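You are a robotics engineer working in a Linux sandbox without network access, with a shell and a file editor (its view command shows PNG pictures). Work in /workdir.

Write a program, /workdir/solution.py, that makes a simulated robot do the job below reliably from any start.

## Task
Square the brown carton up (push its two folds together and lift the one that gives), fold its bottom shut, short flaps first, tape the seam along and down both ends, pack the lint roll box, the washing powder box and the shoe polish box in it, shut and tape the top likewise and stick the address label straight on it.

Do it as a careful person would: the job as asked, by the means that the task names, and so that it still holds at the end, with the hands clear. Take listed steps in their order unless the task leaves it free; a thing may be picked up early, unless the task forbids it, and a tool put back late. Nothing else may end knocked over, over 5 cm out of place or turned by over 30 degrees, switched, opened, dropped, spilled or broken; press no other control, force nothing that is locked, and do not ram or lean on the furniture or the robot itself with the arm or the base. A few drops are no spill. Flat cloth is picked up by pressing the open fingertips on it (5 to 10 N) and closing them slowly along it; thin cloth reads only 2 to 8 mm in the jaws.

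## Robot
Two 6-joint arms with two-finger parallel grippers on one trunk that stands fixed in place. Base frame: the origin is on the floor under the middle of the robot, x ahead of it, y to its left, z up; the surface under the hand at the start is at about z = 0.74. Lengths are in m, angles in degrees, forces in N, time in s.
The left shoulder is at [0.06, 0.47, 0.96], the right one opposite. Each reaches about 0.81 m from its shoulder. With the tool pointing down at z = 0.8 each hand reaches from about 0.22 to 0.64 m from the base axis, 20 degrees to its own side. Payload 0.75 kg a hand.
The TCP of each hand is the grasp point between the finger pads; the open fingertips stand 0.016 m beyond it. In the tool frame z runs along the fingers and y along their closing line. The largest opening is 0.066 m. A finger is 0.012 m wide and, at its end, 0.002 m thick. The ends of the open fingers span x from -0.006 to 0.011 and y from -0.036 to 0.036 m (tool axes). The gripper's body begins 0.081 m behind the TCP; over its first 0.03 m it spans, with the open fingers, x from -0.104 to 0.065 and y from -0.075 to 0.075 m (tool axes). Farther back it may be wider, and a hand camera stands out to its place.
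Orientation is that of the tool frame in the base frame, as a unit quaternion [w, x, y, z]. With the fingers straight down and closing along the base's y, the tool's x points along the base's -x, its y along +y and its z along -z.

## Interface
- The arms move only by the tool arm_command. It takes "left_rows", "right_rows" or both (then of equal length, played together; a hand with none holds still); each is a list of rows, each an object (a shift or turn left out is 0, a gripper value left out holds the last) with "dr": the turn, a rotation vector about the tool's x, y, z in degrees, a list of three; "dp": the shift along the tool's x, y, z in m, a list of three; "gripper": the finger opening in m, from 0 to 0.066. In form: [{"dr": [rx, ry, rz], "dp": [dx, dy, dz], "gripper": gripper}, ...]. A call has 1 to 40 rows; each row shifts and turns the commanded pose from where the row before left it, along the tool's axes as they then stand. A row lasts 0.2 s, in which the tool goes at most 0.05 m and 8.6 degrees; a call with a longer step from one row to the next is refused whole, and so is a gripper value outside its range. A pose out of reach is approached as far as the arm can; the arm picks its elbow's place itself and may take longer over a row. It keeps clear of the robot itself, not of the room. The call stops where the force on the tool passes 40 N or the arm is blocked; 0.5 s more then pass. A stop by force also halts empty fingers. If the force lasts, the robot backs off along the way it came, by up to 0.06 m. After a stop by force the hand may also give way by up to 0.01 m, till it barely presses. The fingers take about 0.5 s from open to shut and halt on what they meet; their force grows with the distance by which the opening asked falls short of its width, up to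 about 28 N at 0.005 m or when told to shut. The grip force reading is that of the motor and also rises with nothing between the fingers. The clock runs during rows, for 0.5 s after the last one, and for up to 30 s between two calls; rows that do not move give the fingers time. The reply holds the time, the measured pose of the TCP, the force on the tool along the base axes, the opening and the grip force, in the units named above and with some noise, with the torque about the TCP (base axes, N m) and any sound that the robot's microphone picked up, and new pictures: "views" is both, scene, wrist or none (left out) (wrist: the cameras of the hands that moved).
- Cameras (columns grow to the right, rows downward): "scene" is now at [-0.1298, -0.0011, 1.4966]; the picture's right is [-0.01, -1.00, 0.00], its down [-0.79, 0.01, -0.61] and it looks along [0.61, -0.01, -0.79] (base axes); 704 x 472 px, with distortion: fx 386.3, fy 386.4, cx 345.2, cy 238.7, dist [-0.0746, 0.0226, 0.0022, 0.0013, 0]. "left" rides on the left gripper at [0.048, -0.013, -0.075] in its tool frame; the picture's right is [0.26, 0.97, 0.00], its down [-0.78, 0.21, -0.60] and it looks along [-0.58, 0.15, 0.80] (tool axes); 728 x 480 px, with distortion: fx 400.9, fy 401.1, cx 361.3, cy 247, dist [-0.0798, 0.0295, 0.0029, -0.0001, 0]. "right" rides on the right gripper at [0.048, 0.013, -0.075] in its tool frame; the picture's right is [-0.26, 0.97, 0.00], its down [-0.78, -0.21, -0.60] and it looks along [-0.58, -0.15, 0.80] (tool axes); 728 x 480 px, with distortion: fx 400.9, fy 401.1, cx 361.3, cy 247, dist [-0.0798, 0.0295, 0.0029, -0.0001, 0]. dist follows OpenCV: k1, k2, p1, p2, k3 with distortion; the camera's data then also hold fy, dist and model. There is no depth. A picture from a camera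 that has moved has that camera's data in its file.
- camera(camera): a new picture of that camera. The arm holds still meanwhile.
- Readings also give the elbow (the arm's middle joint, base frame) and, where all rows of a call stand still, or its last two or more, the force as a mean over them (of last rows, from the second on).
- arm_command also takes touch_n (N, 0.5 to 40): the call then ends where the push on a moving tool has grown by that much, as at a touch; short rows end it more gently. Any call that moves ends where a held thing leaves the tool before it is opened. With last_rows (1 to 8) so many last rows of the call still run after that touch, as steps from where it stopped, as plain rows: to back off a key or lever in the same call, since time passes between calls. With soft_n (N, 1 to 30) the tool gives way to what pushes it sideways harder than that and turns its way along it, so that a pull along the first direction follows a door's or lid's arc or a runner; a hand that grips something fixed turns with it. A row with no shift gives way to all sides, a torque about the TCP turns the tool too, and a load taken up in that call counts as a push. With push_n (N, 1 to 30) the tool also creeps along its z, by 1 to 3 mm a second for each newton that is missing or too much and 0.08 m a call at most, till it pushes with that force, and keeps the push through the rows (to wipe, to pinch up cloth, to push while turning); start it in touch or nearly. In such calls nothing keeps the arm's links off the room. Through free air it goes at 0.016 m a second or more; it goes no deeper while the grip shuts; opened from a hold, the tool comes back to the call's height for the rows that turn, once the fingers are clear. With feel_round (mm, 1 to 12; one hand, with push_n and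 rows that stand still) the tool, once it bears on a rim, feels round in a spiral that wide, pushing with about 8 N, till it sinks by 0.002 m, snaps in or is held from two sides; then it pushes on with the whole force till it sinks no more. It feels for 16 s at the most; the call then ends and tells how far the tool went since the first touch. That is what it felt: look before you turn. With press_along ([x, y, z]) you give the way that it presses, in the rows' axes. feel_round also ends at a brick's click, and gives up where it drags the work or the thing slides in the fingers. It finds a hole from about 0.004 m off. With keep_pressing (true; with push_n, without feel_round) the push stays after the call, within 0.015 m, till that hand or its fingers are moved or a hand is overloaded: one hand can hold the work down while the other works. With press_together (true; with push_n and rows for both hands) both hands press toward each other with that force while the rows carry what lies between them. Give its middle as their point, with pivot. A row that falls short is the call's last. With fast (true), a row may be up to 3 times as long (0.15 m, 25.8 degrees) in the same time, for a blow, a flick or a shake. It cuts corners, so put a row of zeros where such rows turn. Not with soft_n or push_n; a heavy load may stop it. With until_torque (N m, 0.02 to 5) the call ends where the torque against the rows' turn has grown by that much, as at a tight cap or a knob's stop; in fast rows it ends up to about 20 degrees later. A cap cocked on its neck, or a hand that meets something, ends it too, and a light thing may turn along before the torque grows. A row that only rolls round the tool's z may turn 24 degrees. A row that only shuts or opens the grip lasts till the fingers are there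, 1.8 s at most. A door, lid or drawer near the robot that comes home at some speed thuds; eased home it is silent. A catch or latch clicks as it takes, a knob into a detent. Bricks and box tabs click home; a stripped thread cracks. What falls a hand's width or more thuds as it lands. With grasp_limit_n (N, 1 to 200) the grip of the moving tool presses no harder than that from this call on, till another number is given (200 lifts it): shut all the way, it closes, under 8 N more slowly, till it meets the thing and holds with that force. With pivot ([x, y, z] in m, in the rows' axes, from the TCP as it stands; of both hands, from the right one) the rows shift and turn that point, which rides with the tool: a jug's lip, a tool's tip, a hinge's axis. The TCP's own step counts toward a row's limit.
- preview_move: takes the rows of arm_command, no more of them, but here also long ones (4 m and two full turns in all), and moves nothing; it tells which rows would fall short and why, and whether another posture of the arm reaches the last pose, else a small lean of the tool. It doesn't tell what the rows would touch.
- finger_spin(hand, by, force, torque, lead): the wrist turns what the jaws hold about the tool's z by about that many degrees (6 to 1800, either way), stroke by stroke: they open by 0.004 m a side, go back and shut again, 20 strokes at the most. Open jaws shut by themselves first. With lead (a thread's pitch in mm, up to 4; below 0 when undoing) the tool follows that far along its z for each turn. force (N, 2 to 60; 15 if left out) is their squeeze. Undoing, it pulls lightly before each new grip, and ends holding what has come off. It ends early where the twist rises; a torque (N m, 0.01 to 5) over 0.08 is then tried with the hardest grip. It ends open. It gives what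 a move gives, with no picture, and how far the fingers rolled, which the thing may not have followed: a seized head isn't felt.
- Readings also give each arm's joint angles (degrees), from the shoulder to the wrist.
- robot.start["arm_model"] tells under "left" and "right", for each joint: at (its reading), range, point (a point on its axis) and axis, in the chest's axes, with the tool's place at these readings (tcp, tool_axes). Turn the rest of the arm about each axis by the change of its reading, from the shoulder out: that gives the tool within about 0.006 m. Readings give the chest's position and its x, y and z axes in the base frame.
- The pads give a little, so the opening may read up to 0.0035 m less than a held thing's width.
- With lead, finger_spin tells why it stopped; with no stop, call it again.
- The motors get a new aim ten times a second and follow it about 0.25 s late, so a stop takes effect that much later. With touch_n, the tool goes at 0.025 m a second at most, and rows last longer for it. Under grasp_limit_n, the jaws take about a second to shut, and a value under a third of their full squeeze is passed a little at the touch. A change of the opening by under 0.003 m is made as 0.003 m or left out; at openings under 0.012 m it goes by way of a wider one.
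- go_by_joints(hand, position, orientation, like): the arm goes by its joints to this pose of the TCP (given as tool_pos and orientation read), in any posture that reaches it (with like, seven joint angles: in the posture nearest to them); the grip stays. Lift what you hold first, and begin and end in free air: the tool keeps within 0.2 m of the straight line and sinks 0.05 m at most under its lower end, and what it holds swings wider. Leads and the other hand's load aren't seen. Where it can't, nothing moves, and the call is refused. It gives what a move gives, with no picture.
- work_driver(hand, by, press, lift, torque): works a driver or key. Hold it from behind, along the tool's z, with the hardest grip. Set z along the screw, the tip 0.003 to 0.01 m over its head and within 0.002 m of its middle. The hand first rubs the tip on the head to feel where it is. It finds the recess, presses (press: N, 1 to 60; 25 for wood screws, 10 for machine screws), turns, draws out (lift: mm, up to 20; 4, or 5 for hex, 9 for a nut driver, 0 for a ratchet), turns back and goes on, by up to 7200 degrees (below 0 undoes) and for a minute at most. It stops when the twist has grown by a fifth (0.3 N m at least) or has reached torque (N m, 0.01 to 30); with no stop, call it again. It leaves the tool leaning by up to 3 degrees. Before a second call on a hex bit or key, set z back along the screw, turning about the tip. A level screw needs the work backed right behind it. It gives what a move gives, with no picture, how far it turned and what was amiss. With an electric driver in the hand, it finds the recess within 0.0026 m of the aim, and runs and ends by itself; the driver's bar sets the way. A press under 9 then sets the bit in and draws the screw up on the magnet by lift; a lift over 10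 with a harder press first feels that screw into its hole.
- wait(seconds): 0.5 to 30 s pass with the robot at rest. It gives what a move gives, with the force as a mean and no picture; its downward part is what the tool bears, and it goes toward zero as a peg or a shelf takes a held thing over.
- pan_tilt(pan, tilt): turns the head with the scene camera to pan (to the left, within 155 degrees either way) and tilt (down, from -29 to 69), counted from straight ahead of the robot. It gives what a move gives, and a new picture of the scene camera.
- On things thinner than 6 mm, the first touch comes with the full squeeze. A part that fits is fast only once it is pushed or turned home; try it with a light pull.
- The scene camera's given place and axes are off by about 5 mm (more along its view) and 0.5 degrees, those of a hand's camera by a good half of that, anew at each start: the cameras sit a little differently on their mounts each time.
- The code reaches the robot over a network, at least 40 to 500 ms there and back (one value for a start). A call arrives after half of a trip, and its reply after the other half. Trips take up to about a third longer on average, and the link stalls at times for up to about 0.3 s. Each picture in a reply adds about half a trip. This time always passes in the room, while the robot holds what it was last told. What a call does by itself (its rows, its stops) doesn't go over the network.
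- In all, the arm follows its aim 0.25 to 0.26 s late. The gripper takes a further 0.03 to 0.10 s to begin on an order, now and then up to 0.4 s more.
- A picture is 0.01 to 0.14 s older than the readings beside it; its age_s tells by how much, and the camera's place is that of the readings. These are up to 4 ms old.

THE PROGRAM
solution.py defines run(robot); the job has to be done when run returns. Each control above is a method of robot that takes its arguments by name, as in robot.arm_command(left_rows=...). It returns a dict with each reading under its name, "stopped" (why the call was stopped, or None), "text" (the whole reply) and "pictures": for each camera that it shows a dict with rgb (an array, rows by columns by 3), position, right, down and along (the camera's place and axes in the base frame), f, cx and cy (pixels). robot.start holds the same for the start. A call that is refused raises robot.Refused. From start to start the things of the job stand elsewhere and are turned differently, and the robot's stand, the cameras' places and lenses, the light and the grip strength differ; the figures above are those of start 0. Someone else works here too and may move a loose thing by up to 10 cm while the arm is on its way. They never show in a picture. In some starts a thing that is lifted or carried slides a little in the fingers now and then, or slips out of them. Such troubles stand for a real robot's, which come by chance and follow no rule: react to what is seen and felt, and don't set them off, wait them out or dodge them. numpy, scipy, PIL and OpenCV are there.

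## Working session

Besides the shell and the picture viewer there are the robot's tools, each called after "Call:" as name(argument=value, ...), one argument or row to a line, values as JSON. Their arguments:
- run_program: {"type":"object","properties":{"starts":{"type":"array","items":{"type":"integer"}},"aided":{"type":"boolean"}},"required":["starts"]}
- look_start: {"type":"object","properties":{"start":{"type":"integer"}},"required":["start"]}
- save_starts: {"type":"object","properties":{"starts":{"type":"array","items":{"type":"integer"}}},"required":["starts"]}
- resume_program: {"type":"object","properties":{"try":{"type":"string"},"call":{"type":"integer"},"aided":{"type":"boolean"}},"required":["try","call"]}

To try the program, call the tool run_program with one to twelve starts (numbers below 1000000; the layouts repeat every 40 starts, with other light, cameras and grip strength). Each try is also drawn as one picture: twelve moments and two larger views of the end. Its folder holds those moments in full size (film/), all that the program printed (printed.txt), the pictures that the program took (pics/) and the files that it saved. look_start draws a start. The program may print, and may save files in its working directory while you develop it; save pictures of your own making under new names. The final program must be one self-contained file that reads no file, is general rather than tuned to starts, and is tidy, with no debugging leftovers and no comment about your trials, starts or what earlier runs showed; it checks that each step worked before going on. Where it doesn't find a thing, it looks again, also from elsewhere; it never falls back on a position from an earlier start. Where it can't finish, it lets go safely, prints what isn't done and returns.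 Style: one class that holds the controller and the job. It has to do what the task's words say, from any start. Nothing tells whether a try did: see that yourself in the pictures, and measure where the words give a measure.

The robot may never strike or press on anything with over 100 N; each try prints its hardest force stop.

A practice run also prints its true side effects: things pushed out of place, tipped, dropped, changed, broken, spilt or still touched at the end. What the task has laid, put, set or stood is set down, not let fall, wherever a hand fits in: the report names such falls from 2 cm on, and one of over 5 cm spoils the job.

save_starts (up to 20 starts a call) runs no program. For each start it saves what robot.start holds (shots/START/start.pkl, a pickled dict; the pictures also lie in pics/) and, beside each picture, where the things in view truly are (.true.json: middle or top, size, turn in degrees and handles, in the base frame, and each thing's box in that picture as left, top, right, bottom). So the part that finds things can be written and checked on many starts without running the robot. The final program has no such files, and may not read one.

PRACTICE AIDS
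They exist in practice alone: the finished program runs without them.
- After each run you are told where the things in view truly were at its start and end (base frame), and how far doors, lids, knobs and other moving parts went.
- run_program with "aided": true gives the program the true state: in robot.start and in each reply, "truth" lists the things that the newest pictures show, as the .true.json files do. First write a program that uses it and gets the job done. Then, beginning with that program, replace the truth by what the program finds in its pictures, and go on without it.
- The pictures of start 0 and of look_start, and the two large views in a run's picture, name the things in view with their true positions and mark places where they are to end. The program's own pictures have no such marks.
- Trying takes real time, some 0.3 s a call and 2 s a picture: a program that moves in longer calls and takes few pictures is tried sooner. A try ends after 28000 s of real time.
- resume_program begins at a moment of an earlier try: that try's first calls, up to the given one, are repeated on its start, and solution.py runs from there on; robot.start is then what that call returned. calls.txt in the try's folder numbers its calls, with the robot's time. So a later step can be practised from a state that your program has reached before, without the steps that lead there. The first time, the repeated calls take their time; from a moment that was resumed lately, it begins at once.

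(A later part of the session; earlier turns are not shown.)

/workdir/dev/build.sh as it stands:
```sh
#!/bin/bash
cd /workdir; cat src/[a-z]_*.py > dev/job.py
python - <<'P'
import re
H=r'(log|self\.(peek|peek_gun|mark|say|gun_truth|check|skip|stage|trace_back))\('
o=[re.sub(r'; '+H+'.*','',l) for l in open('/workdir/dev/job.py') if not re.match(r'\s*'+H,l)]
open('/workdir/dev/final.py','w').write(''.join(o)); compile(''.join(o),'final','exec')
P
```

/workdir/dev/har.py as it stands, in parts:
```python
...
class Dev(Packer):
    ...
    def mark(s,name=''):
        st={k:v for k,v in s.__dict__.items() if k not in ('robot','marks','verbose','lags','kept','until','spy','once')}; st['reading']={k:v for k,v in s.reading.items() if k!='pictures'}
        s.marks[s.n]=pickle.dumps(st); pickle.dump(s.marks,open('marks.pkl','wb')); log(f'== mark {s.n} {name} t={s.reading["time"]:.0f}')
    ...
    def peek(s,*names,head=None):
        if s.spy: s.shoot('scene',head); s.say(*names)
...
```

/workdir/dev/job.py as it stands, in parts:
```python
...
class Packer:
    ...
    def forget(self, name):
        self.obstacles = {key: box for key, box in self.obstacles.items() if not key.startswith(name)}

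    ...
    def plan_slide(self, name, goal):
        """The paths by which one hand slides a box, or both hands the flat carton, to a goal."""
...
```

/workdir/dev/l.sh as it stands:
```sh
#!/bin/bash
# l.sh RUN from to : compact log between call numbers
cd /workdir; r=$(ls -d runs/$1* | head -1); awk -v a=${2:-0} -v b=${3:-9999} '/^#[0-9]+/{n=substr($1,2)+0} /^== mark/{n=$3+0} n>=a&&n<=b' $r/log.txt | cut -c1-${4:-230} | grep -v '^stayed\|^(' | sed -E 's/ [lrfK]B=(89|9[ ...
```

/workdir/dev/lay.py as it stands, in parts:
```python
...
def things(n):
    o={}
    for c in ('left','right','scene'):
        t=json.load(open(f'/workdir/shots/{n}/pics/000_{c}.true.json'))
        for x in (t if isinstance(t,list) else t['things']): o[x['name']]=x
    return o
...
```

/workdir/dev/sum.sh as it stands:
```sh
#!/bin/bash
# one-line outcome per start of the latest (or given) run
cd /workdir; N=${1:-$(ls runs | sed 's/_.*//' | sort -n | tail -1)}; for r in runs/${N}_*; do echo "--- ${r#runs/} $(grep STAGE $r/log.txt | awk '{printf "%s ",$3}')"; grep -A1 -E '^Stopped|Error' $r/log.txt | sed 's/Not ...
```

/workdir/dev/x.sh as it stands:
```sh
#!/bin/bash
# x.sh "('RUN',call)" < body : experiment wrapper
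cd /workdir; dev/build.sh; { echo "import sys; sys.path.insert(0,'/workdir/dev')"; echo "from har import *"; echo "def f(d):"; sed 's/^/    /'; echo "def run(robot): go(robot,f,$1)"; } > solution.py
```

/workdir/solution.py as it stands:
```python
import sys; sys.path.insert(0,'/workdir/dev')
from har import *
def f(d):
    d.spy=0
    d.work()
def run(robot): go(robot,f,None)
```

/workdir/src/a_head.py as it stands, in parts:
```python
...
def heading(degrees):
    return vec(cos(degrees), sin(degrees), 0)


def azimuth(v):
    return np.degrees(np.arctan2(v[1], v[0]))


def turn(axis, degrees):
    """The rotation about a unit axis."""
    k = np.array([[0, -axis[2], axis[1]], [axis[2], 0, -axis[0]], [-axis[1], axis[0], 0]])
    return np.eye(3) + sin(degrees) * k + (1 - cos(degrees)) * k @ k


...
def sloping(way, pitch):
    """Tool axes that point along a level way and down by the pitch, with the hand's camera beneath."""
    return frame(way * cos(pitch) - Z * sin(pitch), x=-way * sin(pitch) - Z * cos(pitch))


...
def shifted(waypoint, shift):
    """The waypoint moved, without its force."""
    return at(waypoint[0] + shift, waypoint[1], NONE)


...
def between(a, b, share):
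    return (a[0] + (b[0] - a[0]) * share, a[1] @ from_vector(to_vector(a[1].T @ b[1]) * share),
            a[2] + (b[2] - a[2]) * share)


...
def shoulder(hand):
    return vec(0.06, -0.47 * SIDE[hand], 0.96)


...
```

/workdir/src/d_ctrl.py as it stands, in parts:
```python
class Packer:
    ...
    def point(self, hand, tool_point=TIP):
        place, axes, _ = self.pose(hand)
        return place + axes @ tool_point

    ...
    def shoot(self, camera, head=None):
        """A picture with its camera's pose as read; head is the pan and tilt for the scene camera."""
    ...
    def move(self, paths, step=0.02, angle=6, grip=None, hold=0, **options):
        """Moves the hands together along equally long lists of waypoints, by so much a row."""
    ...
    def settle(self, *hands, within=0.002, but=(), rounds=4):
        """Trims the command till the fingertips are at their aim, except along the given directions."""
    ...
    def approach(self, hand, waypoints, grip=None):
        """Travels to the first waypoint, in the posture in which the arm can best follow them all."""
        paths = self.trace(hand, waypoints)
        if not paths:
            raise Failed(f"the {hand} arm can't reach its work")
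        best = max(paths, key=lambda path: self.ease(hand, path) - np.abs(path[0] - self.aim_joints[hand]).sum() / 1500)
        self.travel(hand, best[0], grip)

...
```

Call:
run_program(
  starts=[7,42,72,41,45,46,48,49],
  aided=true,
)

```text
start 7: the program ran to its end; ended at 1796 s after 794 calls; force stops 0; side effects: none; picture: runs/142_start7/film.png
truly, at the start (base frame, m): lint roll box middle [0.578, -0.03, 0.763], turned -51.0 degrees; brown carton inside top [0.31, -0.045, 0.818], turned -90.0 degrees; washing powder box middle [0.578, -0.162, 0.76], turned -83.0 degrees; shoe polish box middle [0.558, -0.306, 0.758], turned 154.0 degrees; address label middle [0.5, 0.17, 0.815], turned -90.0 degrees; brown carton back wall middle [0.355, -0.195, 0.751], turned to 178.0 degrees (shut 90.0, open 0.0); brown carton back bottom flap middle [0.266, -0.195, 0.751], turned to 0.0 degrees (shut 90.0, open 0.0); brown carton back top flap middle [0.444, -0.195, 0.751], turned to 0.0 degrees (shut 90.0, open 0.0); twin castor middle [0.505, 0.508, 0.784], turned -90.0 degrees; twin castor middle [0.585, 0.508, 0.784], turned -90.0 degrees; twin castor middle [0.505, 0.432, 0.784], turned -90.0 degrees; red tape gun middle [0.394, -0.453, 0.769], turned 5.0 degrees; brown carton front bottom flap middle [0.266, -0.045, 0.742], turned to 0.0 degrees (shut 90.0, open 0.0); brown carton front top flap middle [0.444, -0.045, 0.742], turned to 0.0 degrees (shut 90.0, open 0.0); brown carton left wall middle [0.355, -0.01, 0.748], turned to 2.0 degrees (shut 90.0, open 0.0); brown carton left bottom flap middle [0.27, -0.01, 0.748], turned to 0.0 degrees (shut 90.0, open 0.0)
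truly, at the end (base frame, m): brown carton middle [0.451, -0.091, 0.792], turned -44.0 degrees; address label middle [0.415, -0.131, 0.845], turned -133.0 degrees; red tape gun middle [0.379, -0.455, 0.769], turned 7.0 degrees; twin castor middle [0.505, 0.508, 0.784], turned -90.0 degrees; twin castor middle [0.505, 0.432, 0.784], turned -90.0 degrees; twin castor middle [0.585, 0.508, 0.784], turned -90.0 degrees; twin castor middle [0.585, 0.432, 0.784], turned -90.0 degrees; castor block middle [0.545, 0.48, 0.753], turned -90.0 degrees; brown carton back top flap middle [0.373, -0.176, 0.843], turned to 90.2 degrees (shut 90.0, open 0.0); brown carton back wall middle [0.346, -0.203, 0.792], turned to 91.3 degrees (shut 90.0, open 0.0)
truly, parts that move: brown carton back wall turns from 90 (shut) to 0 (open) degrees: 178 at the start, 45 to 178 on the way, 91.3 at the end; brown carton back bottom flap turns from 90 (shut) to 0 (open) degrees: 0 at the start, -8.1 to 90.3 on the way, 90 at the end; brown carton back top flap turns from 90 (shut) to 0 (open) degrees: 0 at the start, -1.6 to 90.7 on the way, 90.2 at the end; brown carton front bottom flap turns from 90 (shut) to 0 (open) degrees: 0 at the start, -0.2 to 90.7 on the way, 90 at the end; brown carton front top flap turns from 90 (shut) to 0 (open) degrees: 0 at the start, -87.9 to 90.3 on the way, 90.3 at the end; brown carton left wall turns from 90 (shut) to 0 (open) degrees: 2 at the start, 2 to 135 on the way, 88.7 at the end; brown carton left bottom flap turns from 90 (shut) to 0 (open) degrees: 0 at the start, -12 to 98.2 on the way, 89.7 at the end; brown carton left top flap turns from 90 (shut) to 0 (open) degrees: 0 at the start, -12.3 to 99 on the way, 89.9 at the end

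start 42: the program ran to its end; ended at 358 s after 239 calls; force stops 0; side effects: none; picture: runs/142_start42/film.png
truly, at the start (base frame, m): brown carton middle [0.333, -0.04, 0.742], turned -79.0 degrees; lint roll box middle [0.531, 0.092, 0.763], turned -105.0 degrees; brown carton inside top [0.289, -0.048, 0.818], turned -79.0 degrees; washing powder box middle [0.551, -0.062, 0.76], turned -91.0 degrees; shoe polish box middle [0.542, -0.24, 0.758], turned -143.0 degrees; address label middle [0.355, 0.229, 0.815], turned -69.0 degrees; label feeder middle [0.38, 0.238, 0.777], turned -69.0 degrees; brown carton left wall middle [0.326, -0.006, 0.748], turned to 2.0 degrees (shut 90.0, open 0.0); brown carton left top flap middle [0.41, 0.01, 0.748], turned to 0.0 degrees (shut 90.0, open 0.0); brown carton left bottom flap middle [0.243, -0.021, 0.748], turned to 0.0 degrees (shut 90.0, open 0.0); brown carton front top flap middle [0.42, -0.023, 0.742], turned to 0.0 degrees (shut 90.0, open 0.0); brown carton back wall middle [0.361, -0.187, 0.751], turned to 178.0 degrees (shut 90.0, open 0.0); brown carton back bottom flap middle [0.273, -0.204, 0.751], turned to 0.0 degrees (shut 90.0, open 0.0); brown carton front bottom flap middle [0.245, -0.057, 0.742], turned to 0.0 degrees (shut 90.0, open 0.0); brown carton back top flap middle [0.448, -0.171, 0.751], turned to 0.0 degrees (shut 90.0, open 0.0); red tape gun middle [0.438, -0.385, 0.769], turned -5.0 degrees
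truly, at the end (base frame, m): brown carton middle [0.389, -0.028, 0.742], turned -95.0 degrees; lint roll box middle [0.531, 0.092, 0.763], turned -105.0 degrees; brown carton inside top [0.345, -0.024, 0.818], turned -95.0 degrees; washing powder box middle [0.556, -0.063, 0.76], turned -94.0 degrees; shoe polish box middle [0.597, -0.177, 0.758], turned 150.0 degrees; address label middle [0.355, 0.229, 0.815], turned -69.0 degrees; twin castor middle [0.455, 0.482, 0.784], turned -90.0 degrees; twin castor middle [0.455, 0.559, 0.784], turned -90.0 degrees; twin castor middle [0.535, 0.482, 0.784], turned -90.0 degrees; twin castor middle [0.535, 0.558, 0.784], turned -90.0 degrees; red tape gun middle [0.438, -0.385, 0.769], turned -5.0 degrees; castor block middle [0.495, 0.53, 0.753], turned -90.0 degrees; label feeder middle [0.38, 0.238, 0.777], turned -69.0 degrees
truly, parts that move: brown carton left wall turns from 90 (shut) to 0 (open) degrees: 2 at the start, 2 to 2 on the way, 2 at the end; brown carton left top flap turns from 90 (shut) to 0 (open) degrees: 0 at the start, 0 to 0 on the way, 0 at the end; brown carton left bottom flap turns from 90 (shut) to 0 (open) degrees: 0 at the start, 0 to 0 on the way, 0 at the end; brown carton front top flap turns from 90 (shut) to 0 (open) degrees: 0 at the start, 0 to 0.1 on the way, 0.1 at the end; brown carton back wall turns from 90 (shut) to 0 (open) degrees: 178 at the start, 178 to 178 on the way, 178 at the end; brown carton back bottom flap turns from 90 (shut) to 0 (open) degrees: 0 at the start, 0 to 0 on the way, 0 at the end; brown carton front bottom flap turns from 90 (shut) to 0 (open) degrees: 0 at the start, 0 to 0 on the way, 0 at the end; brown carton back top flap turns from 90 (shut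) to 0 (open) degrees: 0 at the start, 0 to 0 on the way, 0 at the end

start 72: the program ran to its end; ended at 1018 s after 525 calls; force stops 0; side effects: none; picture: runs/142_start72/film.png
truly, at the start (base frame, m): brown carton middle [0.453, -0.081, 0.742], turned -91.0 degrees; lint roll box middle [0.633, -0.08, 0.765], turned 51.0 degrees; brown carton inside top [0.409, -0.08, 0.818], turned -91.0 degrees; washing powder box middle [0.632, -0.195, 0.76], turned -71.0 degrees; shoe polish box middle [0.643, -0.304, 0.758], turned 29.0 degrees; address label middle [0.433, 0.133, 0.815], turned -104.0 degrees; brown carton back bottom flap middle [0.362, -0.229, 0.751], turned to 0.0 degrees (shut 90.0, open 0.0); brown carton back wall middle [0.451, -0.23, 0.751], turned to 178.0 degrees (shut 90.0, open 0.0); brown carton front bottom flap middle [0.364, -0.079, 0.742], turned to 0.0 degrees (shut 90.0, open 0.0); brown carton left bottom flap middle [0.369, -0.044, 0.748], turned to 0.0 degrees (shut 90.0, open 0.0); brown carton back top flap middle [0.54, -0.232, 0.751], turned to 0.0 degrees (shut 90.0, open 0.0); brown carton left wall middle [0.454, -0.045, 0.748], turned to 2.0 degrees (shut 90.0, open 0.0); label feeder middle [0.458, 0.127, 0.777], turned -104.0 degrees; brown carton front top flap middle [0.542, -0.082, 0.742], turned to -0.0 degrees (shut 90.0, open 0.0); red tape gun middle [0.429, -0.477, 0.769], turned 17.0 degrees; brown carton left top flap middle [0.539, -0.047, 0.748], turned to 0.0 degrees (shut 90.0, open 0.0)
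truly, at the end (base frame, m): brown carton middle [0.398, -0.05, 0.792], turned -91.0 degrees; lint roll box middle [0.631, -0.078, 0.763], turned 49.0 degrees; washing powder box middle [0.341, 0.026, 0.767], turned -95.0 degrees; shoe polish box middle [0.643, -0.304, 0.758], turned 29.0 degrees; address label middle [0.433, 0.133, 0.815], turned -104.0 degrees; red tape gun middle [0.417, -0.479, 0.769], turned 17.0 degrees; twin castor middle [0.555, 0.458, 0.784], turned -90.0 degrees; twin castor middle [0.555, 0.382, 0.784], turned -90.0 degrees; brown carton right top flap middle [0.319, -0.162, 0.877], turned to -0.5 degrees (shut 90.0, open 0.0); twin castor middle [0.635, 0.458, 0.784], turned -90.0 degrees; castor block middle [0.595, 0.43, 0.753], turned -90.0 degrees; twin castor middle [0.635, 0.382, 0.784], turned -90.0 degrees
truly, parts that move: brown carton back bottom flap turns from 90 (shut) to 0 (open) degrees: 0 at the start, -23.9 to 90.3 on the way, 90.2 at the end; brown carton back wall turns from 90 (shut) to 0 (open) degrees: 178 at the start, 46.2 to 178 on the way, 90.8 at the end; brown carton front bottom flap turns from 90 (shut) to 0 (open) degrees: 0 at the start, -2.5 to 90.4 on the way, 90.1 at the end; brown carton left bottom flap turns from 90 (shut) to 0 (open) degrees: 0 at the start, -14.2 to 94.4 on the way, 89.8 at the end; brown carton back top flap turns from 90 (shut) to 0 (open) degrees: 0 at the start, -1.1 to 8.3 on the way, -0.5 at the end; brown carton left wall turns from 90 (shut) to 0 (open) degrees: 2 at the start, 2 to 133.8 on the way, 89.2 at the end; brown carton front top flap turns from 90 (shut) to 0 (open) degrees: -0 at the start, -80.5 to 7.8 on the way, -39.9 at the end; brown carton left top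 flap turns from 90 (shut) to 0 (open) degrees: 0 at the start, -14.3 to 0 on the way, -0.9 at the end

start 41: the program ran to its end; ended at 1450 s after 770 calls; force stops 0; side effects: shoe polish box was let fall 4 cm into its place; picture: runs/142_start41/film.png
truly, at the start (base frame, m): brown carton middle [0.373, -0.047, 0.742], turned -82.0 degrees; lint roll box middle [0.618, -0.058, 0.763], turned 70.0 degrees; brown carton inside top [0.329, -0.053, 0.818], turned -82.0 degrees; washing powder box middle [0.633, -0.165, 0.76], turned -129.0 degrees; shoe polish box middle [0.637, -0.282, 0.758], turned -104.0 degrees; address label middle [0.43, 0.187, 0.815], turned -129.0 degrees; label feeder middle [0.45, 0.171, 0.777], turned -129.0 degrees; brown carton left top flap middle [0.452, 0.0, 0.748], turned to 0.0 degrees (shut 90.0, open 0.0); brown carton left wall middle [0.368, -0.012, 0.748], turned to 2.0 degrees (shut 90.0, open 0.0); brown carton front top flap middle [0.461, -0.034, 0.742], turned to 0.0 degrees (shut 90.0, open 0.0); brown carton left bottom flap middle [0.284, -0.024, 0.748], turned to 0.0 degrees (shut 90.0, open 0.0); brown carton back bottom flap middle [0.307, -0.208, 0.751], turned to 0.0 degrees (shut 90.0, open 0.0); brown carton front bottom flap middle [0.285, -0.06, 0.742], turned to 0.0 degrees (shut 90.0, open 0.0); brown carton back wall middle [0.395, -0.195, 0.751], turned to 178.0 degrees (shut 90.0, open 0.0); brown carton back top flap middle [0.483, -0.182, 0.751], turned to 0.0 degrees (shut 90.0, open 0.0); red tape gun middle [0.434, -0.442, 0.769], turned -5.0 degrees
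truly, at the end (base frame, m): brown carton middle [0.443, -0.087, 0.792], turned -45.0 degrees; address label middle [0.403, -0.124, 0.845], turned -134.0 degrees; red tape gun middle [0.42, -0.445, 0.769], turned -10.0 degrees; twin castor middle [0.555, 0.508, 0.784], turned -90.0 degrees; twin castor middle [0.555, 0.432, 0.784], turned -90.0 degrees; twin castor middle [0.635, 0.508, 0.784], turned -90.0 degrees; castor block middle [0.595, 0.48, 0.753], turned -90.0 degrees; twin castor middle [0.635, 0.432, 0.784], turned -90.0 degrees; brown carton back top flap middle [0.363, -0.171, 0.843], turned to 90.2 degrees (shut 90.0, open 0.0); brown carton back wall middle [0.336, -0.198, 0.792], turned to 91.6 degrees (shut 90.0, open 0.0)
truly, parts that move: brown carton left top flap turns from 90 (shut) to 0 (open) degrees: 0 at the start, -15.2 to 96 on the way, 90 at the end; brown carton left wall turns from 90 (shut) to 0 (open) degrees: 2 at the start, 2 to 135 on the way, 88.4 at the end; brown carton front top flap turns from 90 (shut) to 0 (open) degrees: 0 at the start, -89.2 to 90.3 on the way, 90.3 at the end; brown carton left bottom flap turns from 90 (shut) to 0 (open) degrees: 0 at the start, -14.1 to 98.6 on the way, 89.7 at the end; brown carton back bottom flap turns from 90 (shut) to 0 (open) degrees: 0 at the start, -8.8 to 90.3 on the way, 90 at the end; brown carton front bottom flap turns from 90 (shut) to 0 (open) degrees: 0 at the start, -0.9 to 90.7 on the way, 90 at the end; brown carton back wall turns from 90 (shut) to 0 (open) degrees: 178 at the start, 45 to 178 on the way, 91.6 at the end; brown carton back top flap turns from 90 (shut) to 0 (open) degrees: 0 at the start, -4 to 90.6 on the way, 90.2 at the end

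start 45: the program ran to its end; ended at 1242 s after 674 calls; force stops 0; side effects: none; picture: runs/142_start45/film.png
truly, at the start (base frame, m): brown carton middle [0.329, -0.128, 0.742], turned -88.0 degrees; lint roll box middle [0.387, 0.1, 0.763], turned -33.0 degrees; brown carton inside top [0.285, -0.13, 0.818], turned -88.0 degrees; washing powder box middle [0.516, -0.082, 0.76], turned -53.0 degrees; shoe polish box middle [0.556, -0.263, 0.758], turned 29.0 degrees; address label middle [0.54, 0.126, 0.815], turned -67.0 degrees; brown carton left wall middle [0.328, -0.093, 0.748], turned to 2.0 degrees (shut 90.0, open 0.0); brown carton left top flap middle [0.413, -0.09, 0.748], turned to 0.0 degrees (shut 90.0, open 0.0); brown carton back wall middle [0.335, -0.278, 0.751], turned to 178.0 degrees (shut 90.0, open 0.0); brown carton back top flap middle [0.424, -0.274, 0.751], turned to 0.0 degrees (shut 90.0, open 0.0); brown carton left bottom flap middle [0.243, -0.097, 0.748], turned to 0.0 degrees (shut 90.0, open 0.0); brown carton back bottom flap middle [0.247, -0.282, 0.751], turned to 0.0 degrees (shut 90.0, open 0.0); brown carton front top flap middle [0.418, -0.124, 0.742], turned to 0.0 degrees (shut 90.0, open 0.0); label feeder middle [0.564, 0.136, 0.777], turned -67.0 degrees; brown carton front bottom flap middle [0.24, -0.132, 0.742], turned to 0.0 degrees (shut 90.0, open 0.0); red tape gun middle [0.37, -0.519, 0.769], turned -1.0 degrees
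truly, at the end (base frame, m): brown carton middle [0.445, -0.089, 0.792], turned -46.0 degrees; shoe polish box middle [0.416, -0.144, 0.764], turned -51.0 degrees; address label middle [0.54, 0.126, 0.815], turned -67.0 degrees; red tape gun middle [0.334, -0.457, 0.789], turned -16.0 degrees; twin castor middle [0.455, 0.459, 0.784], turned -90.0 degrees; twin castor middle [0.455, 0.383, 0.784], turned -90.0 degrees; twin castor middle [0.535, 0.459, 0.784], turned -90.0 degrees; twin castor middle [0.535, 0.383, 0.784], turned -90.0 degrees; castor block middle [0.495, 0.43, 0.753], turned -90.0 degrees; brown carton back top flap middle [0.357, -0.176, 0.866], turned to 53.2 degrees (shut 90.0, open 0.0); brown carton right top flap middle [0.441, -0.196, 0.835], turned to 95.6 degrees (shut 90.0, open 0.0); brown carton right wall middle [0.468, -0.223, 0.792], turned to 89.3 degrees (shut 90.0, open 0.0); brown carton back wall middle [0.335, -0.197, 0.792], turned to 90.7 degrees (shut 90.0, open 0.0)
truly, parts that move: brown carton left wall turns from 90 (shut) to 0 (open) degrees: 2 at the start, 2 to 131.6 on the way, 89.3 at the end; brown carton left top flap turns from 90 (shut) to 0 (open) degrees: 0 at the start, -11.8 to 101.9 on the way, 87.6 at the end; brown carton back wall turns from 90 (shut) to 0 (open) degrees: 178 at the start, 48.4 to 178 on the way, 90.7 at the end; brown carton back top flap turns from 90 (shut) to 0 (open) degrees: 0 at the start, -1.6 to 90.6 on the way, 53.2 at the end; brown carton left bottom flap turns from 90 (shut) to 0 (open) degrees: 0 at the start, -11.8 to 105.5 on the way, 89.7 at the end; brown carton back bottom flap turns from 90 (shut) to 0 (open) degrees: 0 at the start, -18.5 to 90.3 on the way,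 90 at the end; brown carton front top flap turns from 90 (shut) to 0 (open) degrees: 0 at the start, -87.4 to 90.3 on the way, 52.3 at the end; brown carton front bottom flap turns from 90 (shut) to 0 (open) degrees: 0 at the start, -0.6 to 91 on the way, 90 at the end

start 46: the program ran to its end; ended at 1711 s after 900 calls; force stops 0; side effects: none; picture: runs/142_start46/film.png
truly, at the start (base frame, m): brown carton middle [0.408, 0.016, 0.742], turned -107.0 degrees; lint roll box middle [0.599, 0.055, 0.763], turned 149.0 degrees; brown carton inside top [0.366, 0.029, 0.818], turned -107.0 degrees; washing powder box middle [0.609, -0.087, 0.76], turned -48.0 degrees; shoe polish box middle [0.691, -0.231, 0.758], turned 75.0 degrees; address label middle [0.407, 0.247, 0.815], turned -84.0 degrees; brown carton back wall middle [0.363, -0.127, 0.751], turned to 178.0 degrees (shut 90.0, open 0.0); brown carton back top flap middle [0.448, -0.154, 0.751], turned to 0.0 degrees (shut 90.0, open 0.0); brown carton back bottom flap middle [0.279, -0.101, 0.751], turned to 0.0 degrees (shut 90.0, open 0.0); brown carton front top flap middle [0.493, -0.011, 0.742], turned to 0.0 degrees (shut 90.0, open 0.0); brown carton left wall middle [0.419, 0.049, 0.748], turned to 2.0 degrees (shut 90.0, open 0.0); brown carton left top flap middle [0.5, 0.024, 0.748], turned to 0.0 degrees (shut 90.0, open 0.0); brown carton front bottom flap middle [0.323, 0.042, 0.742], turned to 0.0 degrees (shut 90.0, open 0.0); brown carton left bottom flap middle [0.338, 0.075, 0.748], turned to 0.0 degrees (shut 90.0, open 0.0); red tape gun middle [0.373, -0.419, 0.769], turned 9.0 degrees; label feeder middle [0.433, 0.25, 0.777], turned -84.0 degrees
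truly, at the end (base frame, m): brown carton middle [0.454, -0.089, 0.792], turned -45.0 degrees; address label middle [0.413, -0.128, 0.845], turned -134.0 degrees; red tape gun middle [0.353, -0.42, 0.769], turned 12.0 degrees; twin castor middle [0.505, 0.483, 0.784], turned -90.0 degrees; twin castor middle [0.505, 0.559, 0.784], turned -90.0 degrees; twin castor middle [0.585, 0.483, 0.784], turned -90.0 degrees; twin castor middle [0.585, 0.559, 0.784], turned -90.0 degrees; castor block middle [0.545, 0.53, 0.753], turned -90.0 degrees; brown carton back top flap middle [0.377, -0.175, 0.843], turned to 90.2 degrees (shut 90.0, open 0.0); label feeder middle [0.433, 0.25, 0.777], turned -84.0 degrees; brown carton back wall middle [0.35, -0.202, 0.792], turned to 92.6 degrees (shut 90.0, open 0.0)
truly, parts that move: brown carton back wall turns from 90 (shut) to 0 (open) degrees: 178 at the start, 45 to 178 on the way, 92.6 at the end; brown carton back top flap turns from 90 (shut) to 0 (open) degrees: 0 at the start, -1.1 to 90.4 on the way, 90.2 at the end; brown carton back bottom flap turns from 90 (shut) to 0 (open) degrees: 0 at the start, -11.7 to 90.3 on the way, 90 at the end; brown carton front top flap turns from 90 (shut) to 0 (open) degrees: 0 at the start, -81.2 to 90.3 on the way, 90.3 at the end; brown carton left wall turns from 90 (shut) to 0 (open) degrees: 2 at the start, 2 to 135 on the way, 87.4 at the end; brown carton left top flap turns from 90 (shut) to 0 (open) degrees: 0 at the start, -14.2 to 94.2 on the way, 89.9 at the end; brown carton front bottom flap turns from 90 (shut) to 0 (open) degrees: 0 at the start, -1 to 90.4 on the way, 90 at the end; brown carton left bottom flap turns from 90 (shut) to 0 (open) degrees: 0 at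 the start, -13.2 to 94.8 on the way, 89.7 at the end

start 48: the program ran to its end; ended at 1405 s after 733 calls; force stops 1, the hardest at 48 N; side effects: none; picture: runs/142_start48/film.png
truly, at the start (base frame, m): brown carton middle [0.401, -0.033, 0.742], turned -78.0 degrees; lint roll box middle [0.622, 0.041, 0.763], turned -81.0 degrees; brown carton inside top [0.357, -0.042, 0.818], turned -78.0 degrees; washing powder box middle [0.623, -0.125, 0.76], turned 132.0 degrees; shoe polish box middle [0.661, -0.253, 0.758], turned 29.0 degrees; address label middle [0.47, 0.205, 0.815], turned -69.0 degrees; brown carton left bottom flap middle [0.311, -0.016, 0.748], turned to 0.0 degrees (shut 90.0, open 0.0); brown carton left wall middle [0.394, 0.002, 0.748], turned to 2.0 degrees (shut 90.0, open 0.0); label feeder middle [0.494, 0.215, 0.777], turned -69.0 degrees; brown carton back bottom flap middle [0.346, -0.198, 0.751], turned to 0.0 degrees (shut 90.0, open 0.0); brown carton front bottom flap middle [0.314, -0.051, 0.742], turned to 0.0 degrees (shut 90.0, open 0.0); brown carton left top flap middle [0.477, 0.02, 0.748], turned to 0.0 degrees (shut 90.0, open 0.0); brown carton back wall middle [0.433, -0.179, 0.751], turned to 178.0 degrees (shut 90.0, open 0.0); brown carton front top flap middle [0.488, -0.014, 0.742], turned to 0.0 degrees (shut 90.0, open 0.0); red tape gun middle [0.421, -0.394, 0.769], turned 2.0 degrees; brown carton back top flap middle [0.52, -0.16, 0.751], turned to 0.0 degrees (shut 90.0, open 0.0)
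truly, at the end (base frame, m): brown carton middle [0.452, -0.056, 0.792], turned -35.0 degrees; lint roll box middle [0.447, -0.121, 0.77], turned -38.0 degrees; brown carton inside top [0.408, -0.119, 0.748], turned -35.0 degrees; washing powder box middle [0.362, -0.061, 0.767], turned 142.0 degrees; shoe polish box middle [0.411, -0.092, 0.761], turned -38.0 degrees; address label middle [0.47, 0.205, 0.815], turned -69.0 degrees; red tape gun middle [0.413, -0.399, 0.769], turned -1.0 degrees; twin castor middle [0.555, 0.558, 0.784], turned -90.0 degrees; twin castor middle [0.555, 0.482, 0.784], turned -90.0 degrees; brown carton back top flap middle [0.359, -0.176, 0.881], turned to 2.7 degrees (shut 90.0, open 0.0); twin castor middle [0.635, 0.558, 0.784], turned -90.0 degrees; twin castor middle [0.635, 0.482, 0.784], turned -90.0 degrees; castor block middle [0.595, 0.53, 0.753], turned -90.0 degrees
truly, parts that move: brown carton left bottom flap turns from 90 (shut) to 0 (open) degrees: 0 at the start, -13.5 to 98.5 on the way, 89.7 at the end; brown carton left wall turns from 90 (shut) to 0 (open) degrees: 2 at the start, 2 to 135 on the way, 92.4 at the end; brown carton back bottom flap turns from 90 (shut) to 0 (open) degrees: 0 at the start, -10.2 to 90.3 on the way, 90 at the end; brown carton front bottom flap turns from 90 (shut) to 0 (open) degrees: 0 at the start, -1.5 to 90.7 on the way, 90 at the end; brown carton left top flap turns from 90 (shut) to 0 (open) degrees: 0 at the start, -15.2 to 94.3 on the way, 87.1 at the end; brown carton back wall turns from 90 (shut) to 0 (open) degrees: 178 at the start, 45 to 178 on the way, 87.6 at the end; brown carton front top flap turns from 90 (shut) to 0 (open) degrees: 0 at the start, -84.7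 to 6.5 on the way, -11.7 at the end; brown carton back top flap turns from 90 (shut) to 0 (open) degrees: 0 at the start, -1.9 to 16 on the way, 2.7 at the end

start 49: the program ran to its end; ended at 429 s after 203 calls; force stops 0; side effects: none; picture: runs/142_start49/film.png
truly, at the start (base frame, m): brown carton middle [0.32, 0.053, 0.742], turned -113.0 degrees; lint roll box middle [0.545, 0.121, 0.763], turned 88.0 degrees; brown carton inside top [0.279, 0.071, 0.818], turned -113.0 degrees; washing powder box middle [0.552, 0.036, 0.76], turned 70.0 degrees; shoe polish box middle [0.512, -0.14, 0.758], turned -145.0 degrees; address label middle [0.483, 0.277, 0.815], turned -64.0 degrees; label feeder middle [0.507, 0.289, 0.777], turned -64.0 degrees; brown carton back top flap middle [0.344, -0.119, 0.751], turned to 0.0 degrees (shut 90.0, open 0.0); brown carton back wall middle [0.262, -0.085, 0.751], turned to 178.0 degrees (shut 90.0, open 0.0); brown carton front top flap middle [0.402, 0.019, 0.742], turned to 0.0 degrees (shut 90.0, open 0.0); brown carton left wall middle [0.333, 0.086, 0.748], turned to 2.0 degrees (shut 90.0, open 0.0); brown carton left top flap middle [0.412, 0.053, 0.748], turned to 0.0 degrees (shut 90.0, open 0.0); brown carton back bottom flap middle [0.18, -0.05, 0.751], turned to 0.0 degrees (shut 90.0, open 0.0); brown carton left bottom flap middle [0.255, 0.119, 0.748], turned to 0.0 degrees (shut 90.0, open 0.0); brown carton front bottom flap middle [0.238, 0.088, 0.742], turned to 0.0 degrees (shut 90.0, open 0.0); twin castor middle [0.455, 0.533, 0.784], turned -90.0 degrees
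truly, at the end (base frame, m): brown carton middle [0.32, 0.049, 0.742], turned -112.0 degrees; lint roll box middle [0.545, 0.121, 0.763], turned 88.0 degrees; brown carton inside top [0.278, 0.066, 0.818], turned -112.0 degrees; washing powder box middle [0.552, 0.036, 0.76], turned 70.0 degrees; shoe polish box middle [0.588, -0.137, 0.758], turned 151.0 degrees; address label middle [0.483, 0.277, 0.815], turned -64.0 degrees; twin castor middle [0.455, 0.533, 0.784], turned -90.0 degrees; twin castor middle [0.455, 0.609, 0.784], turned -90.0 degrees; twin castor middle [0.535, 0.533, 0.784], turned -90.0 degrees; twin castor middle [0.535, 0.609, 0.784], turned -90.0 degrees; red tape gun middle [0.408, -0.361, 0.769], turned 8.0 degrees; castor block middle [0.495, 0.58, 0.753], turned -90.0 degrees; label feeder middle [0.507, 0.289, 0.777], turned -64.0 degrees
truly, parts that move: brown carton back top flap turns from 90 (shut) to 0 (open) degrees: 0 at the start, 0 to 0.1 on the way, 0.1 at the end; brown carton back wall turns from 90 (shut) to 0 (open) degrees: 178 at the start, 178 to 178 on the way, 178 at the end; brown carton front top flap turns from 90 (shut) to 0 (open) degrees: 0 at the start, 0 to 0 on the way, 0 at the end; brown carton left wall turns from 90 (shut) to 0 (open) degrees: 2 at the start, 2 to 2 on the way, 2 at the end; brown carton left top flap turns from 90 (shut) to 0 (open) degrees: 0 at the start, 0 to 0 on the way, 0 at the end; brown carton back bottom flap turns from 90 (shut) to 0 (open) degrees: 0 at the start, 0 to 0 on the way, 0 at the end; brown carton left bottom flap turns from 90 (shut) to 0 (open) degrees: 0 at the start, 0 to 0 on the way, 0 at the end; brown carton front bottom flap turns from 90 (shut) to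 0 (open) degrees: 0 at the start, 0 to 0 on the way, 0 at the end
```

```bash
cd /workdir; dev/sum.sh 142
```

```text
--- 142_start41 86 136 150 240 307 388 550 645 707 768 
tape [1. 1. 1. 1.]
tape [1. 1. 1. 1.]
--- 142_start42 86 
Stopped: the flat carton doesn't get to a free place. 
make_room < square_up < work
== mark 239 FAILED t=358
--- 142_start45 86 165 182 272 340 391 535 635 
Stopped: the tape gun is not in the hand. 
lay_tape < tape < work
tape [1. 1. 1. 1.]
== mark 659 FAILED t=1200
--- 142_start46 86 181 196 298 366 467 663 761 833 898 
tape [1. 1. 1. 1.]
tape [1. 1. 1. 1.]
--- 142_start48 86 140 155 251 312 436 643 
Stopped: a flap doesn't go down. 
press < hold_down < fold_flaps < shut < work
tape [1. 1. 1. 1.]
== mark 719 FAILED t=1384
--- 142_start49 86 
Stopped: the flat carton doesn't get to a free place. 
make_room < square_up < work
== mark 203 FAILED t=428
--- 142_start7 86 136 149 237 308 428 572 677 738 793 
tape [1. 1. 1. 1.]
tape [1. 1. 1. 1.]
--- 142_start72 86 137 151 248 311 360 
Stopped: the boxes can't be packed. 
pack < fill < work
tape [1. 1. 1. 1.]
== mark 523 FAILED t=1018
```

```bash
cd /workdir; dev/l.sh 142_start42 86 300 170 | cut -c1-170 | tail -40; echo; dev/l.sh 142_start49 86 300 170 | tail -30
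```

```text
== mark 86 STAGE1 t=127
refine shoe polish box [.542 -.226 129] [.003 .016 .071] .058
refine shoe polish box [.544 -.228 129] [.004 .014 .406] .056
refine shoe polish box [.551 -.152 128] [. -.004 -4.647] .499
carried shoe polish box [.59 -.18 60]
refine shoe polish box [.589 -.182 58] [-.001 -.002 -1.584] .492
refine flat [.342 -.112 100 ] [.001 .001 .414] .213
slid flat [.341 -.113 100] [.36 -.105 78. ]
refine flat [.364 -.117 84] [. -.006 -.071] .226
slid flat [.364 -.111 84] [.36 -.105 78. ]
refine flat [.367 -.101 82] [. .001 .16 ] .222
slid flat [.367 -.102 82] [.36 -.105 78. ]
refine flat [.369 -.113 82] [-. -.006 .098] .220
slid flat [.369 -.106 82 ] [.36 -.12 84. ]
refine flat [.357 -.12 85] [. .001 .097] .213
slid flat [.357 -.12 85] [.36 -.105 78. ]
Stopped: the flat carton doesn't get to a free place. Not done: square the carton up stand it up fold the bottom tape the bottom turn it over pack the boxes fold th
make_room < square_up < work
== mark 239 FAILED t=358

== mark 86 STAGE1 t=152
refine shoe polish box [.522 -.144 125] [.004 -.007 -1.287] .611
carried shoe polish box [.59 -.14 62]
refine shoe polish box [.59 -.141 61] [-. -.001 -1.09 ] .476
refine flat [.296 -.016 69] [.001 . .706] .238
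slid flat [.295 -.016 69] [.34 -.06 96. ]
refine flat [.296 -.017 69] [.001 . .574] .248
slid flat [.295 -.017 69] [.34 -.06 96. ]
refine flat [.296 -.02 70] [.001 . .779] .240
slid flat [.296 -.021 69] [.34 -.06 96. ]
refine flat [.296 -.021 70] [. . .536] .239
slid flat [.296 -.021 69] [.34 -.06 96. ]
refine flat [.296 -.02 70] [. . .486] .253
slid flat [.296 -.021 69] [.34 -.06 96. ]
Stopped: the flat carton doesn't get to a free place. Not done: square the carton up stand it up fold the bottom tape the bottom turn it over pack the boxes fold th
make_room < square_up < work
== mark 203 FAILED t=428
```

View /workdir/runs/142_start49/film.png

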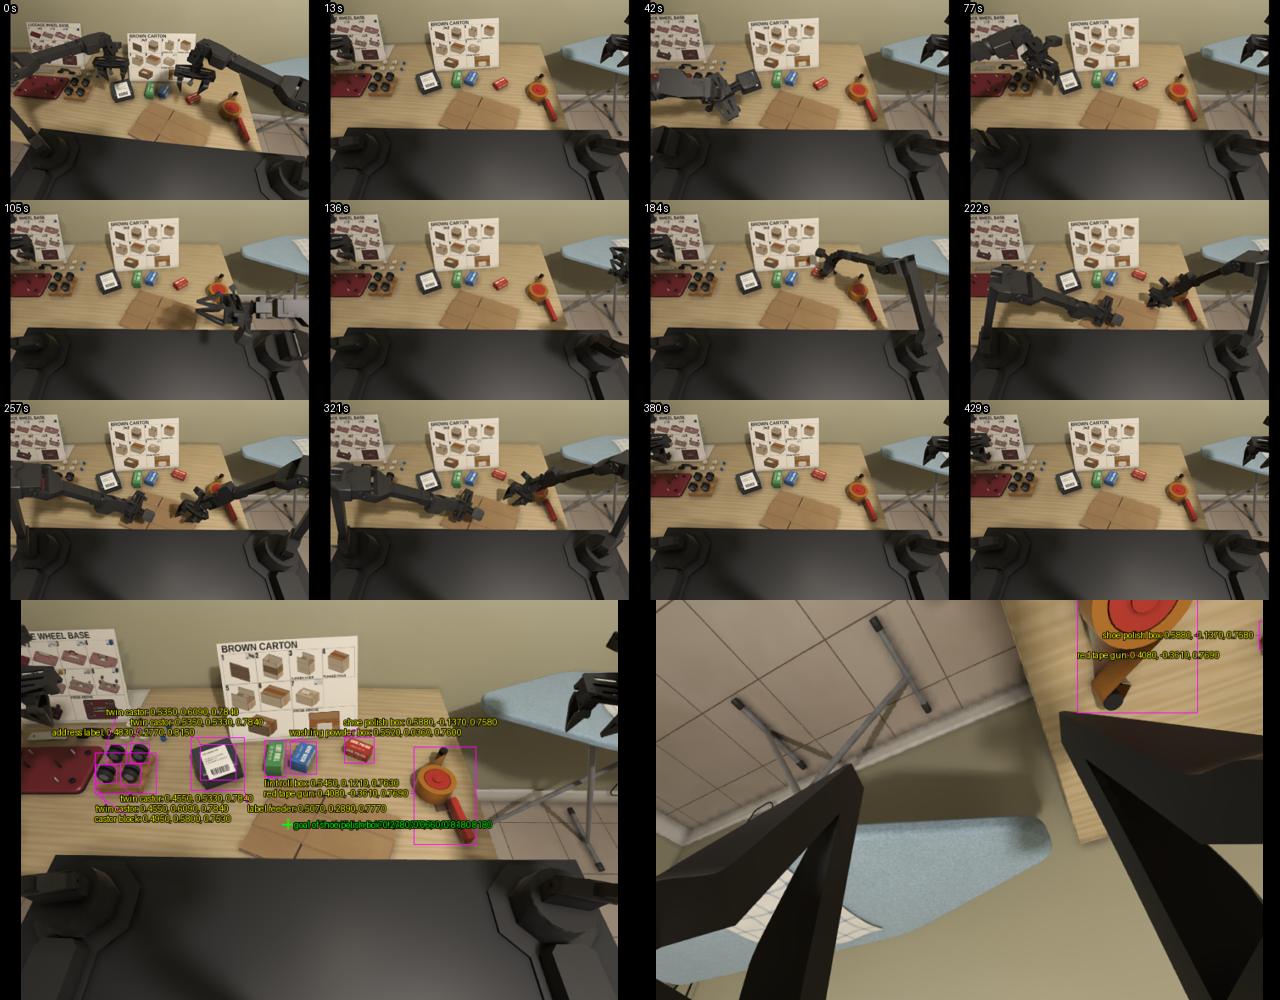

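```bash
cd /workdir; sed -n 108,135p runs/142_start49/calls.txt | cut -c1-150; head -3 runs/142_start49/log.txt | cut -c1-200;  head -3 runs/142_start42/log.txt | cut -c1-200
```

```text
108 211.6 s arm_command
109 212.8 s arm_command
110 214.1 s arm_command
111 215.4 s arm_command
112 217.7 s arm_command
113 222.4 s arm_command
114 223.7 s arm_command
115 225.8 s arm_command
116 227.8 s arm_command
117 233.5 s arm_command
118 234.6 s go_by_joints
119 237.9 s arm_command
120 239.0 s go_by_joints
121 239.3 s camera
122 244.5 s arm_command
123 250.2 s arm_command
124 251.3 s go_by_joints
125 255.4 s arm_command
126 256.5 s go_by_joints
127 256.8 s camera
128 258.6 s arm_command
129 259.8 s arm_command
130 261.1 s arm_command
131 262.5 s arm_command
132 264.8 s arm_command
133 269.6 s arm_command
134 270.8 s arm_command
135 273.0 s arm_command
err gun 9,2,0 labe 3,3,1 flat 4,-1,2 lint 4,4,1 wash 4,3,0 shoe 6,2,1
== mark 86 STAGE1 t=152
refine shoe polish box [  0.522  -0.144 125.065] [ 0.004 -0.007 -1.287] 0.6111576433771262
err gun -1,-2,-0 labe -2,-3,-1 flat -7,-0,-1 lint -3,-1,1 wash -4,-1,-1 shoe -3,-2,2
== mark 86 STAGE1 t=127
refine shoe polish box [  0.542  -0.226 129.359] [0.003 0.016 0.071] 0.058321223170507475
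```

```bash
cd /workdir; dev/x.sh "('142_start49',86)" <<'E'
d.verbose=1
d.forget('shoe')
goal=vec(.32,-.06,84)
paths=d.plan_slide('flat',goal)
for h,p in paths.items(): log(h,[w[0]+w[1]@TIP for w in p],p[0][1][:,2],p[0][1][:,1])
for hand, path in paths.items(): d.approach(hand, path, 0)
d.settle(*paths); d.mark('over')
d.move({hand: [shifted(path[1], NONE), path[1]] for hand, path in paths.items()}, step=0.01, hold=1); d.peek(); d.shoot('left'); d.shoot('right')
for s in (.33,.66,1):
    d.move({hand: [between(path[1],path[2],s)] for hand, path in paths.items()}, step=0.006, angle=2, hold=1); d.peek()
E
```

```text
(no output)
```

Call:
resume_program(
  try="142_start49",
  call=86,
  aided=true,
)

```text
start 49: the program ran to its end; ended at 193 s after 19 calls; force stops 0; side effects: post carton left is still touched; picture: runs/143_start49/film.png
truly, at the start (base frame, m): brown carton middle [0.32, 0.053, 0.742], turned -113.0 degrees; lint roll box middle [0.545, 0.121, 0.763], turned 88.0 degrees; brown carton inside top [0.279, 0.071, 0.818], turned -113.0 degrees; washing powder box middle [0.552, 0.036, 0.76], turned 70.0 degrees; shoe polish box middle [0.512, -0.14, 0.758], turned -145.0 degrees; address label middle [0.483, 0.277, 0.815], turned -64.0 degrees; label feeder middle [0.507, 0.289, 0.777], turned -64.0 degrees; brown carton back top flap middle [0.344, -0.119, 0.751], turned to 0.0 degrees (shut 90.0, open 0.0); brown carton back wall middle [0.262, -0.085, 0.751], turned to 178.0 degrees (shut 90.0, open 0.0); brown carton front top flap middle [0.402, 0.019, 0.742], turned to 0.0 degrees (shut 90.0, open 0.0); brown carton left wall middle [0.333, 0.086, 0.748], turned to 2.0 degrees (shut 90.0, open 0.0);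 brown carton left top flap middle [0.412, 0.053, 0.748], turned to 0.0 degrees (shut 90.0, open 0.0); brown carton back bottom flap middle [0.18, -0.05, 0.751], turned to 0.0 degrees (shut 90.0, open 0.0); brown carton left bottom flap middle [0.255, 0.119, 0.748], turned to 0.0 degrees (shut 90.0, open 0.0); brown carton front bottom flap middle [0.238, 0.088, 0.742], turned to 0.0 degrees (shut 90.0, open 0.0); twin castor middle [0.455, 0.533, 0.784], turned -90.0 degrees
truly, at the end (base frame, m): lint roll box middle [0.545, 0.121, 0.763], turned 88.0 degrees; washing powder box middle [0.552, 0.036, 0.76], turned 70.0 degrees; shoe polish box middle [0.512, -0.14, 0.758], turned -145.0 degrees; address label middle [0.483, 0.277, 0.815], turned -64.0 degrees; brown carton left wall middle [0.339, 0.069, 0.748], turned to 2.0 degrees (shut 90.0, open 0.0); brown carton back top flap middle [0.342, -0.137, 0.751], turned to 0.0 degrees (shut 90.0, open 0.0); brown carton back wall middle [0.261, -0.099, 0.751], turned to 178.0 degrees (shut 90.0, open 0.0); brown carton front bottom flap middle [0.243, 0.074, 0.742], turned to 0.0 degrees (shut 90.0, open 0.0); brown carton left bottom flap middle [0.262, 0.104, 0.748], turned to 0.0 degrees (shut 90.0, open 0.0); brown carton left top flap middle [0.416, 0.033, 0.748], turned to 0.0 degrees (shut 90.0, open 0.0); brown carton front top flap middle [0.405, 0.0, 0.742], turned to 0.0 degrees (shut 90.0, open 0.0); brown carton back bottom flap middle [0.18, -0.062, 0.751], turned to 0.0 degrees (shut 90.0, open 0.0); red tape gun middle [0.408, -0.361, 0.769], turned 8.0 degrees; label feeder middle [0.507, 0.289, 0.777], turned -64.0 degrees; leaflet middle [0.747, 0.078, 0.873], turned -84.0 degrees
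truly, parts that move: brown carton back top flap turns from 90 (shut) to 0 (open) degrees: 0 at the start, 0 to 0 on the way, 0 at the end; brown carton back wall turns from 90 (shut) to 0 (open) degrees: 178 at the start, 178 to 178 on the way, 178 at the end; brown carton front top flap turns from 90 (shut) to 0 (open) degrees: 0 at the start, 0 to 0 on the way, 0 at the end; brown carton left wall turns from 90 (shut) to 0 (open) degrees: 2 at the start, 2 to 2 on the way, 2 at the end; brown carton left top flap turns from 90 (shut) to 0 (open) degrees: 0 at the start, 0 to 0 on the way, 0 at the end; brown carton back bottom flap turns from 90 (shut) to 0 (open) degrees: 0 at the start, 0 to 0 on the way, 0 at the end; brown carton left bottom flap turns from 90 (shut) to 0 (open) degrees: 0 at the start, 0 to 0 on the way, 0 at the end; brown carton front bottom flap turns from 90 (shut) to 0 (open) degrees: 0 at the start, 0 to 0 on the way, 0 at the end
```

```bash
cd /workdir; cat runs/143*/log.txt | cut -c1-330
```

```text
left [array([0.331, 0.077, 0.798]), array([0.331, 0.077, 0.753]), array([0.33 , 0.039, 0.753]), array([0.33 , 0.039, 0.798])] [ 0.507 -0.298 -0.809] [ 0.697 -0.41   0.588]
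right [array([ 0.259, -0.11 ,  0.798]), array([ 0.259, -0.11 ,  0.753]), array([ 0.31 , -0.159,  0.753]), array([ 0.31 , -0.159,  0.798])] [ 0.041  0.586 -0.809] [0.056 0.807 0.588]
#87 l [0.348 0.523 1.078] e[ 1  1 -3] F[ 2 -1 -1] w0.000 q[-10 -20 105   0  83   0]
#88 l [0.327 0.078 0.798] e[ 30 442 280] F[0 0 1] w0.000 q[ 64  25 117 -70  20   7]
#90 r [ 0.353 -0.514  1.084] e[ 0  0 -5] F[ 1 -1 -1] w0.000 q[-11 -20 104   3  83   2]
#91 r [ 0.257 -0.112  0.796] e[  93 -394  286] F[-2  0  1] w0.000 q[ 50  18 132  88  20 -29]
#93 l [0.329 0.077 0.797] e[2 0 1] F[-2  3  2] w0.000 q[ 64  25 117 -70  20   7] r [ 0.258 -0.111  0.795] e[1 2 3] F[ 0 -1  0] w0.000 q[ 50  18 131  89  20 -29]
#94 l [0.33  0.078 0.797] e[ 0 -1  1] F[-2  1  1] w0.000 q[ 64  25 117 -70  20   7] r [ 0.258 -0.111  0.795] e[1 1 3] F[-1 -2  0] w0.000 q[ 50  18 131  88  20 -28]
#95 r [ 0.259 -0.11   0.797] e[0 0 1] F[-1  0 -1] w0.000 q[ 51  18 131  88  20 -28]
== mark 95 over t=181
#96 l [0.331 0.078 0.751] e[ 0 -1  2] F[-1  2  3] w0.000 q[ 64  32 116 -88  19  26] r [ 0.26  -0.108  0.754] e[ 0 -1 -1] F[-1 -2  2] w0.000 q[ 51  26 131 111  21 -52]
#97 T carton:[0.32, 0.053, 0.742] y-113 t0 lw=2
#100 l [0.334 0.066 0.752] e[-3 -1  1] F[0 4 4] w0.000 q[ 64  34 113 -83  19  22] r [ 0.277 -0.125  0.752] e[-1 -1  1] F[ 0  1 -1] w0.000 q[ 46  26 131 104  23 -50]
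#101 T carton:[0.32, 0.053, 0.742] y-113 t0 lw=2
#102 l [0.336 0.055 0.752] e[-5 -3  1] F[-2  5  3] w0.000 q[ 65  35 111 -79  20  18] r [ 0.294 -0.142  0.753] e[-1  0  0] F[-1  1  1] w0.000 q[ 42  26 131  99  24 -49]
#103 T carton:[0.32, 0.053, 0.742] y-113 t0 lw=2
#104 l [0.336 0.042 0.752] e[-5 -3  1] F[-2  4  3] w0.000 q[ 66  36 108 -75  21  14] r [ 0.313 -0.158  0.755] e[-3 -2 -2] F[-3 -1  2] w0.000 q[ 37  26 130  93  26 -47]
#105 T carton:[0.32, 0.053, 0.742] y-113 t0 lw=2
```

```bash
cd /workdir; dev/x.sh "('143_start49',95)" <<'E'
def where():
    d.shoot('scene'); return np.array([d.truth[n]['centre'][:2] for n in ('left top flap','back top flap')])
start=d.things['flat'].copy(); p0=where(); way=1
for pitch,spin,force,op in [(54,90,4.5,0),(54,90,9,0),(47,90,6,0),(40,90,6,0),(90,90,6,0),(85,90,6,0),(85,0,6,0),(90,90,6,0.03),(80,0,6,0.03),(47,-90,6,0)]:
    p=where(); off=vec(*(p-p0).mean(0),0); way=-1 if off[0]>0.02 else 1
    paths={}
    for h in HANDS:
        e=vec(*start[:2],TABLE+.011)+turn(Z,start[2])@vec(-0.1*SIDE[h],-0.03,0)+off
        axes=sloping(heading(azimuth(e-shoulder(h))),pitch)@turn(Z,spin); f=e+way*0.03*X
        paths[h]=[at(e+.03*Z,axes),at(e,axes,force=-force*Z),at(f,axes,force=-force*Z),at(f+.03*Z,axes)]
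    try:
        for h,path in paths.items(): d.approach(h,path,op)
    except Failed as x: log(pitch,spin,x); continue
    d.settle(*paths)
    d.move({hand: [shifted(path[1], NONE), path[1]] for hand, path in paths.items()}, step=0.01, hold=1)
    d.move({hand: [path[2]] for hand, path in paths.items()}, step=0.006, hold=1); z=[round(d.point(h)[2],4) for h in HANDS]; F=[d.reading[h+'_force'] for h in HANDS]
    d.move({hand: [shifted(path[2], NONE), path[3]] for hand, path in paths.items()}, step=0.01)
    log(pitch,spin,force,op,way,((where()-p)*1000).ravel().round(),z,F)
E
```

```text
(no output)
```

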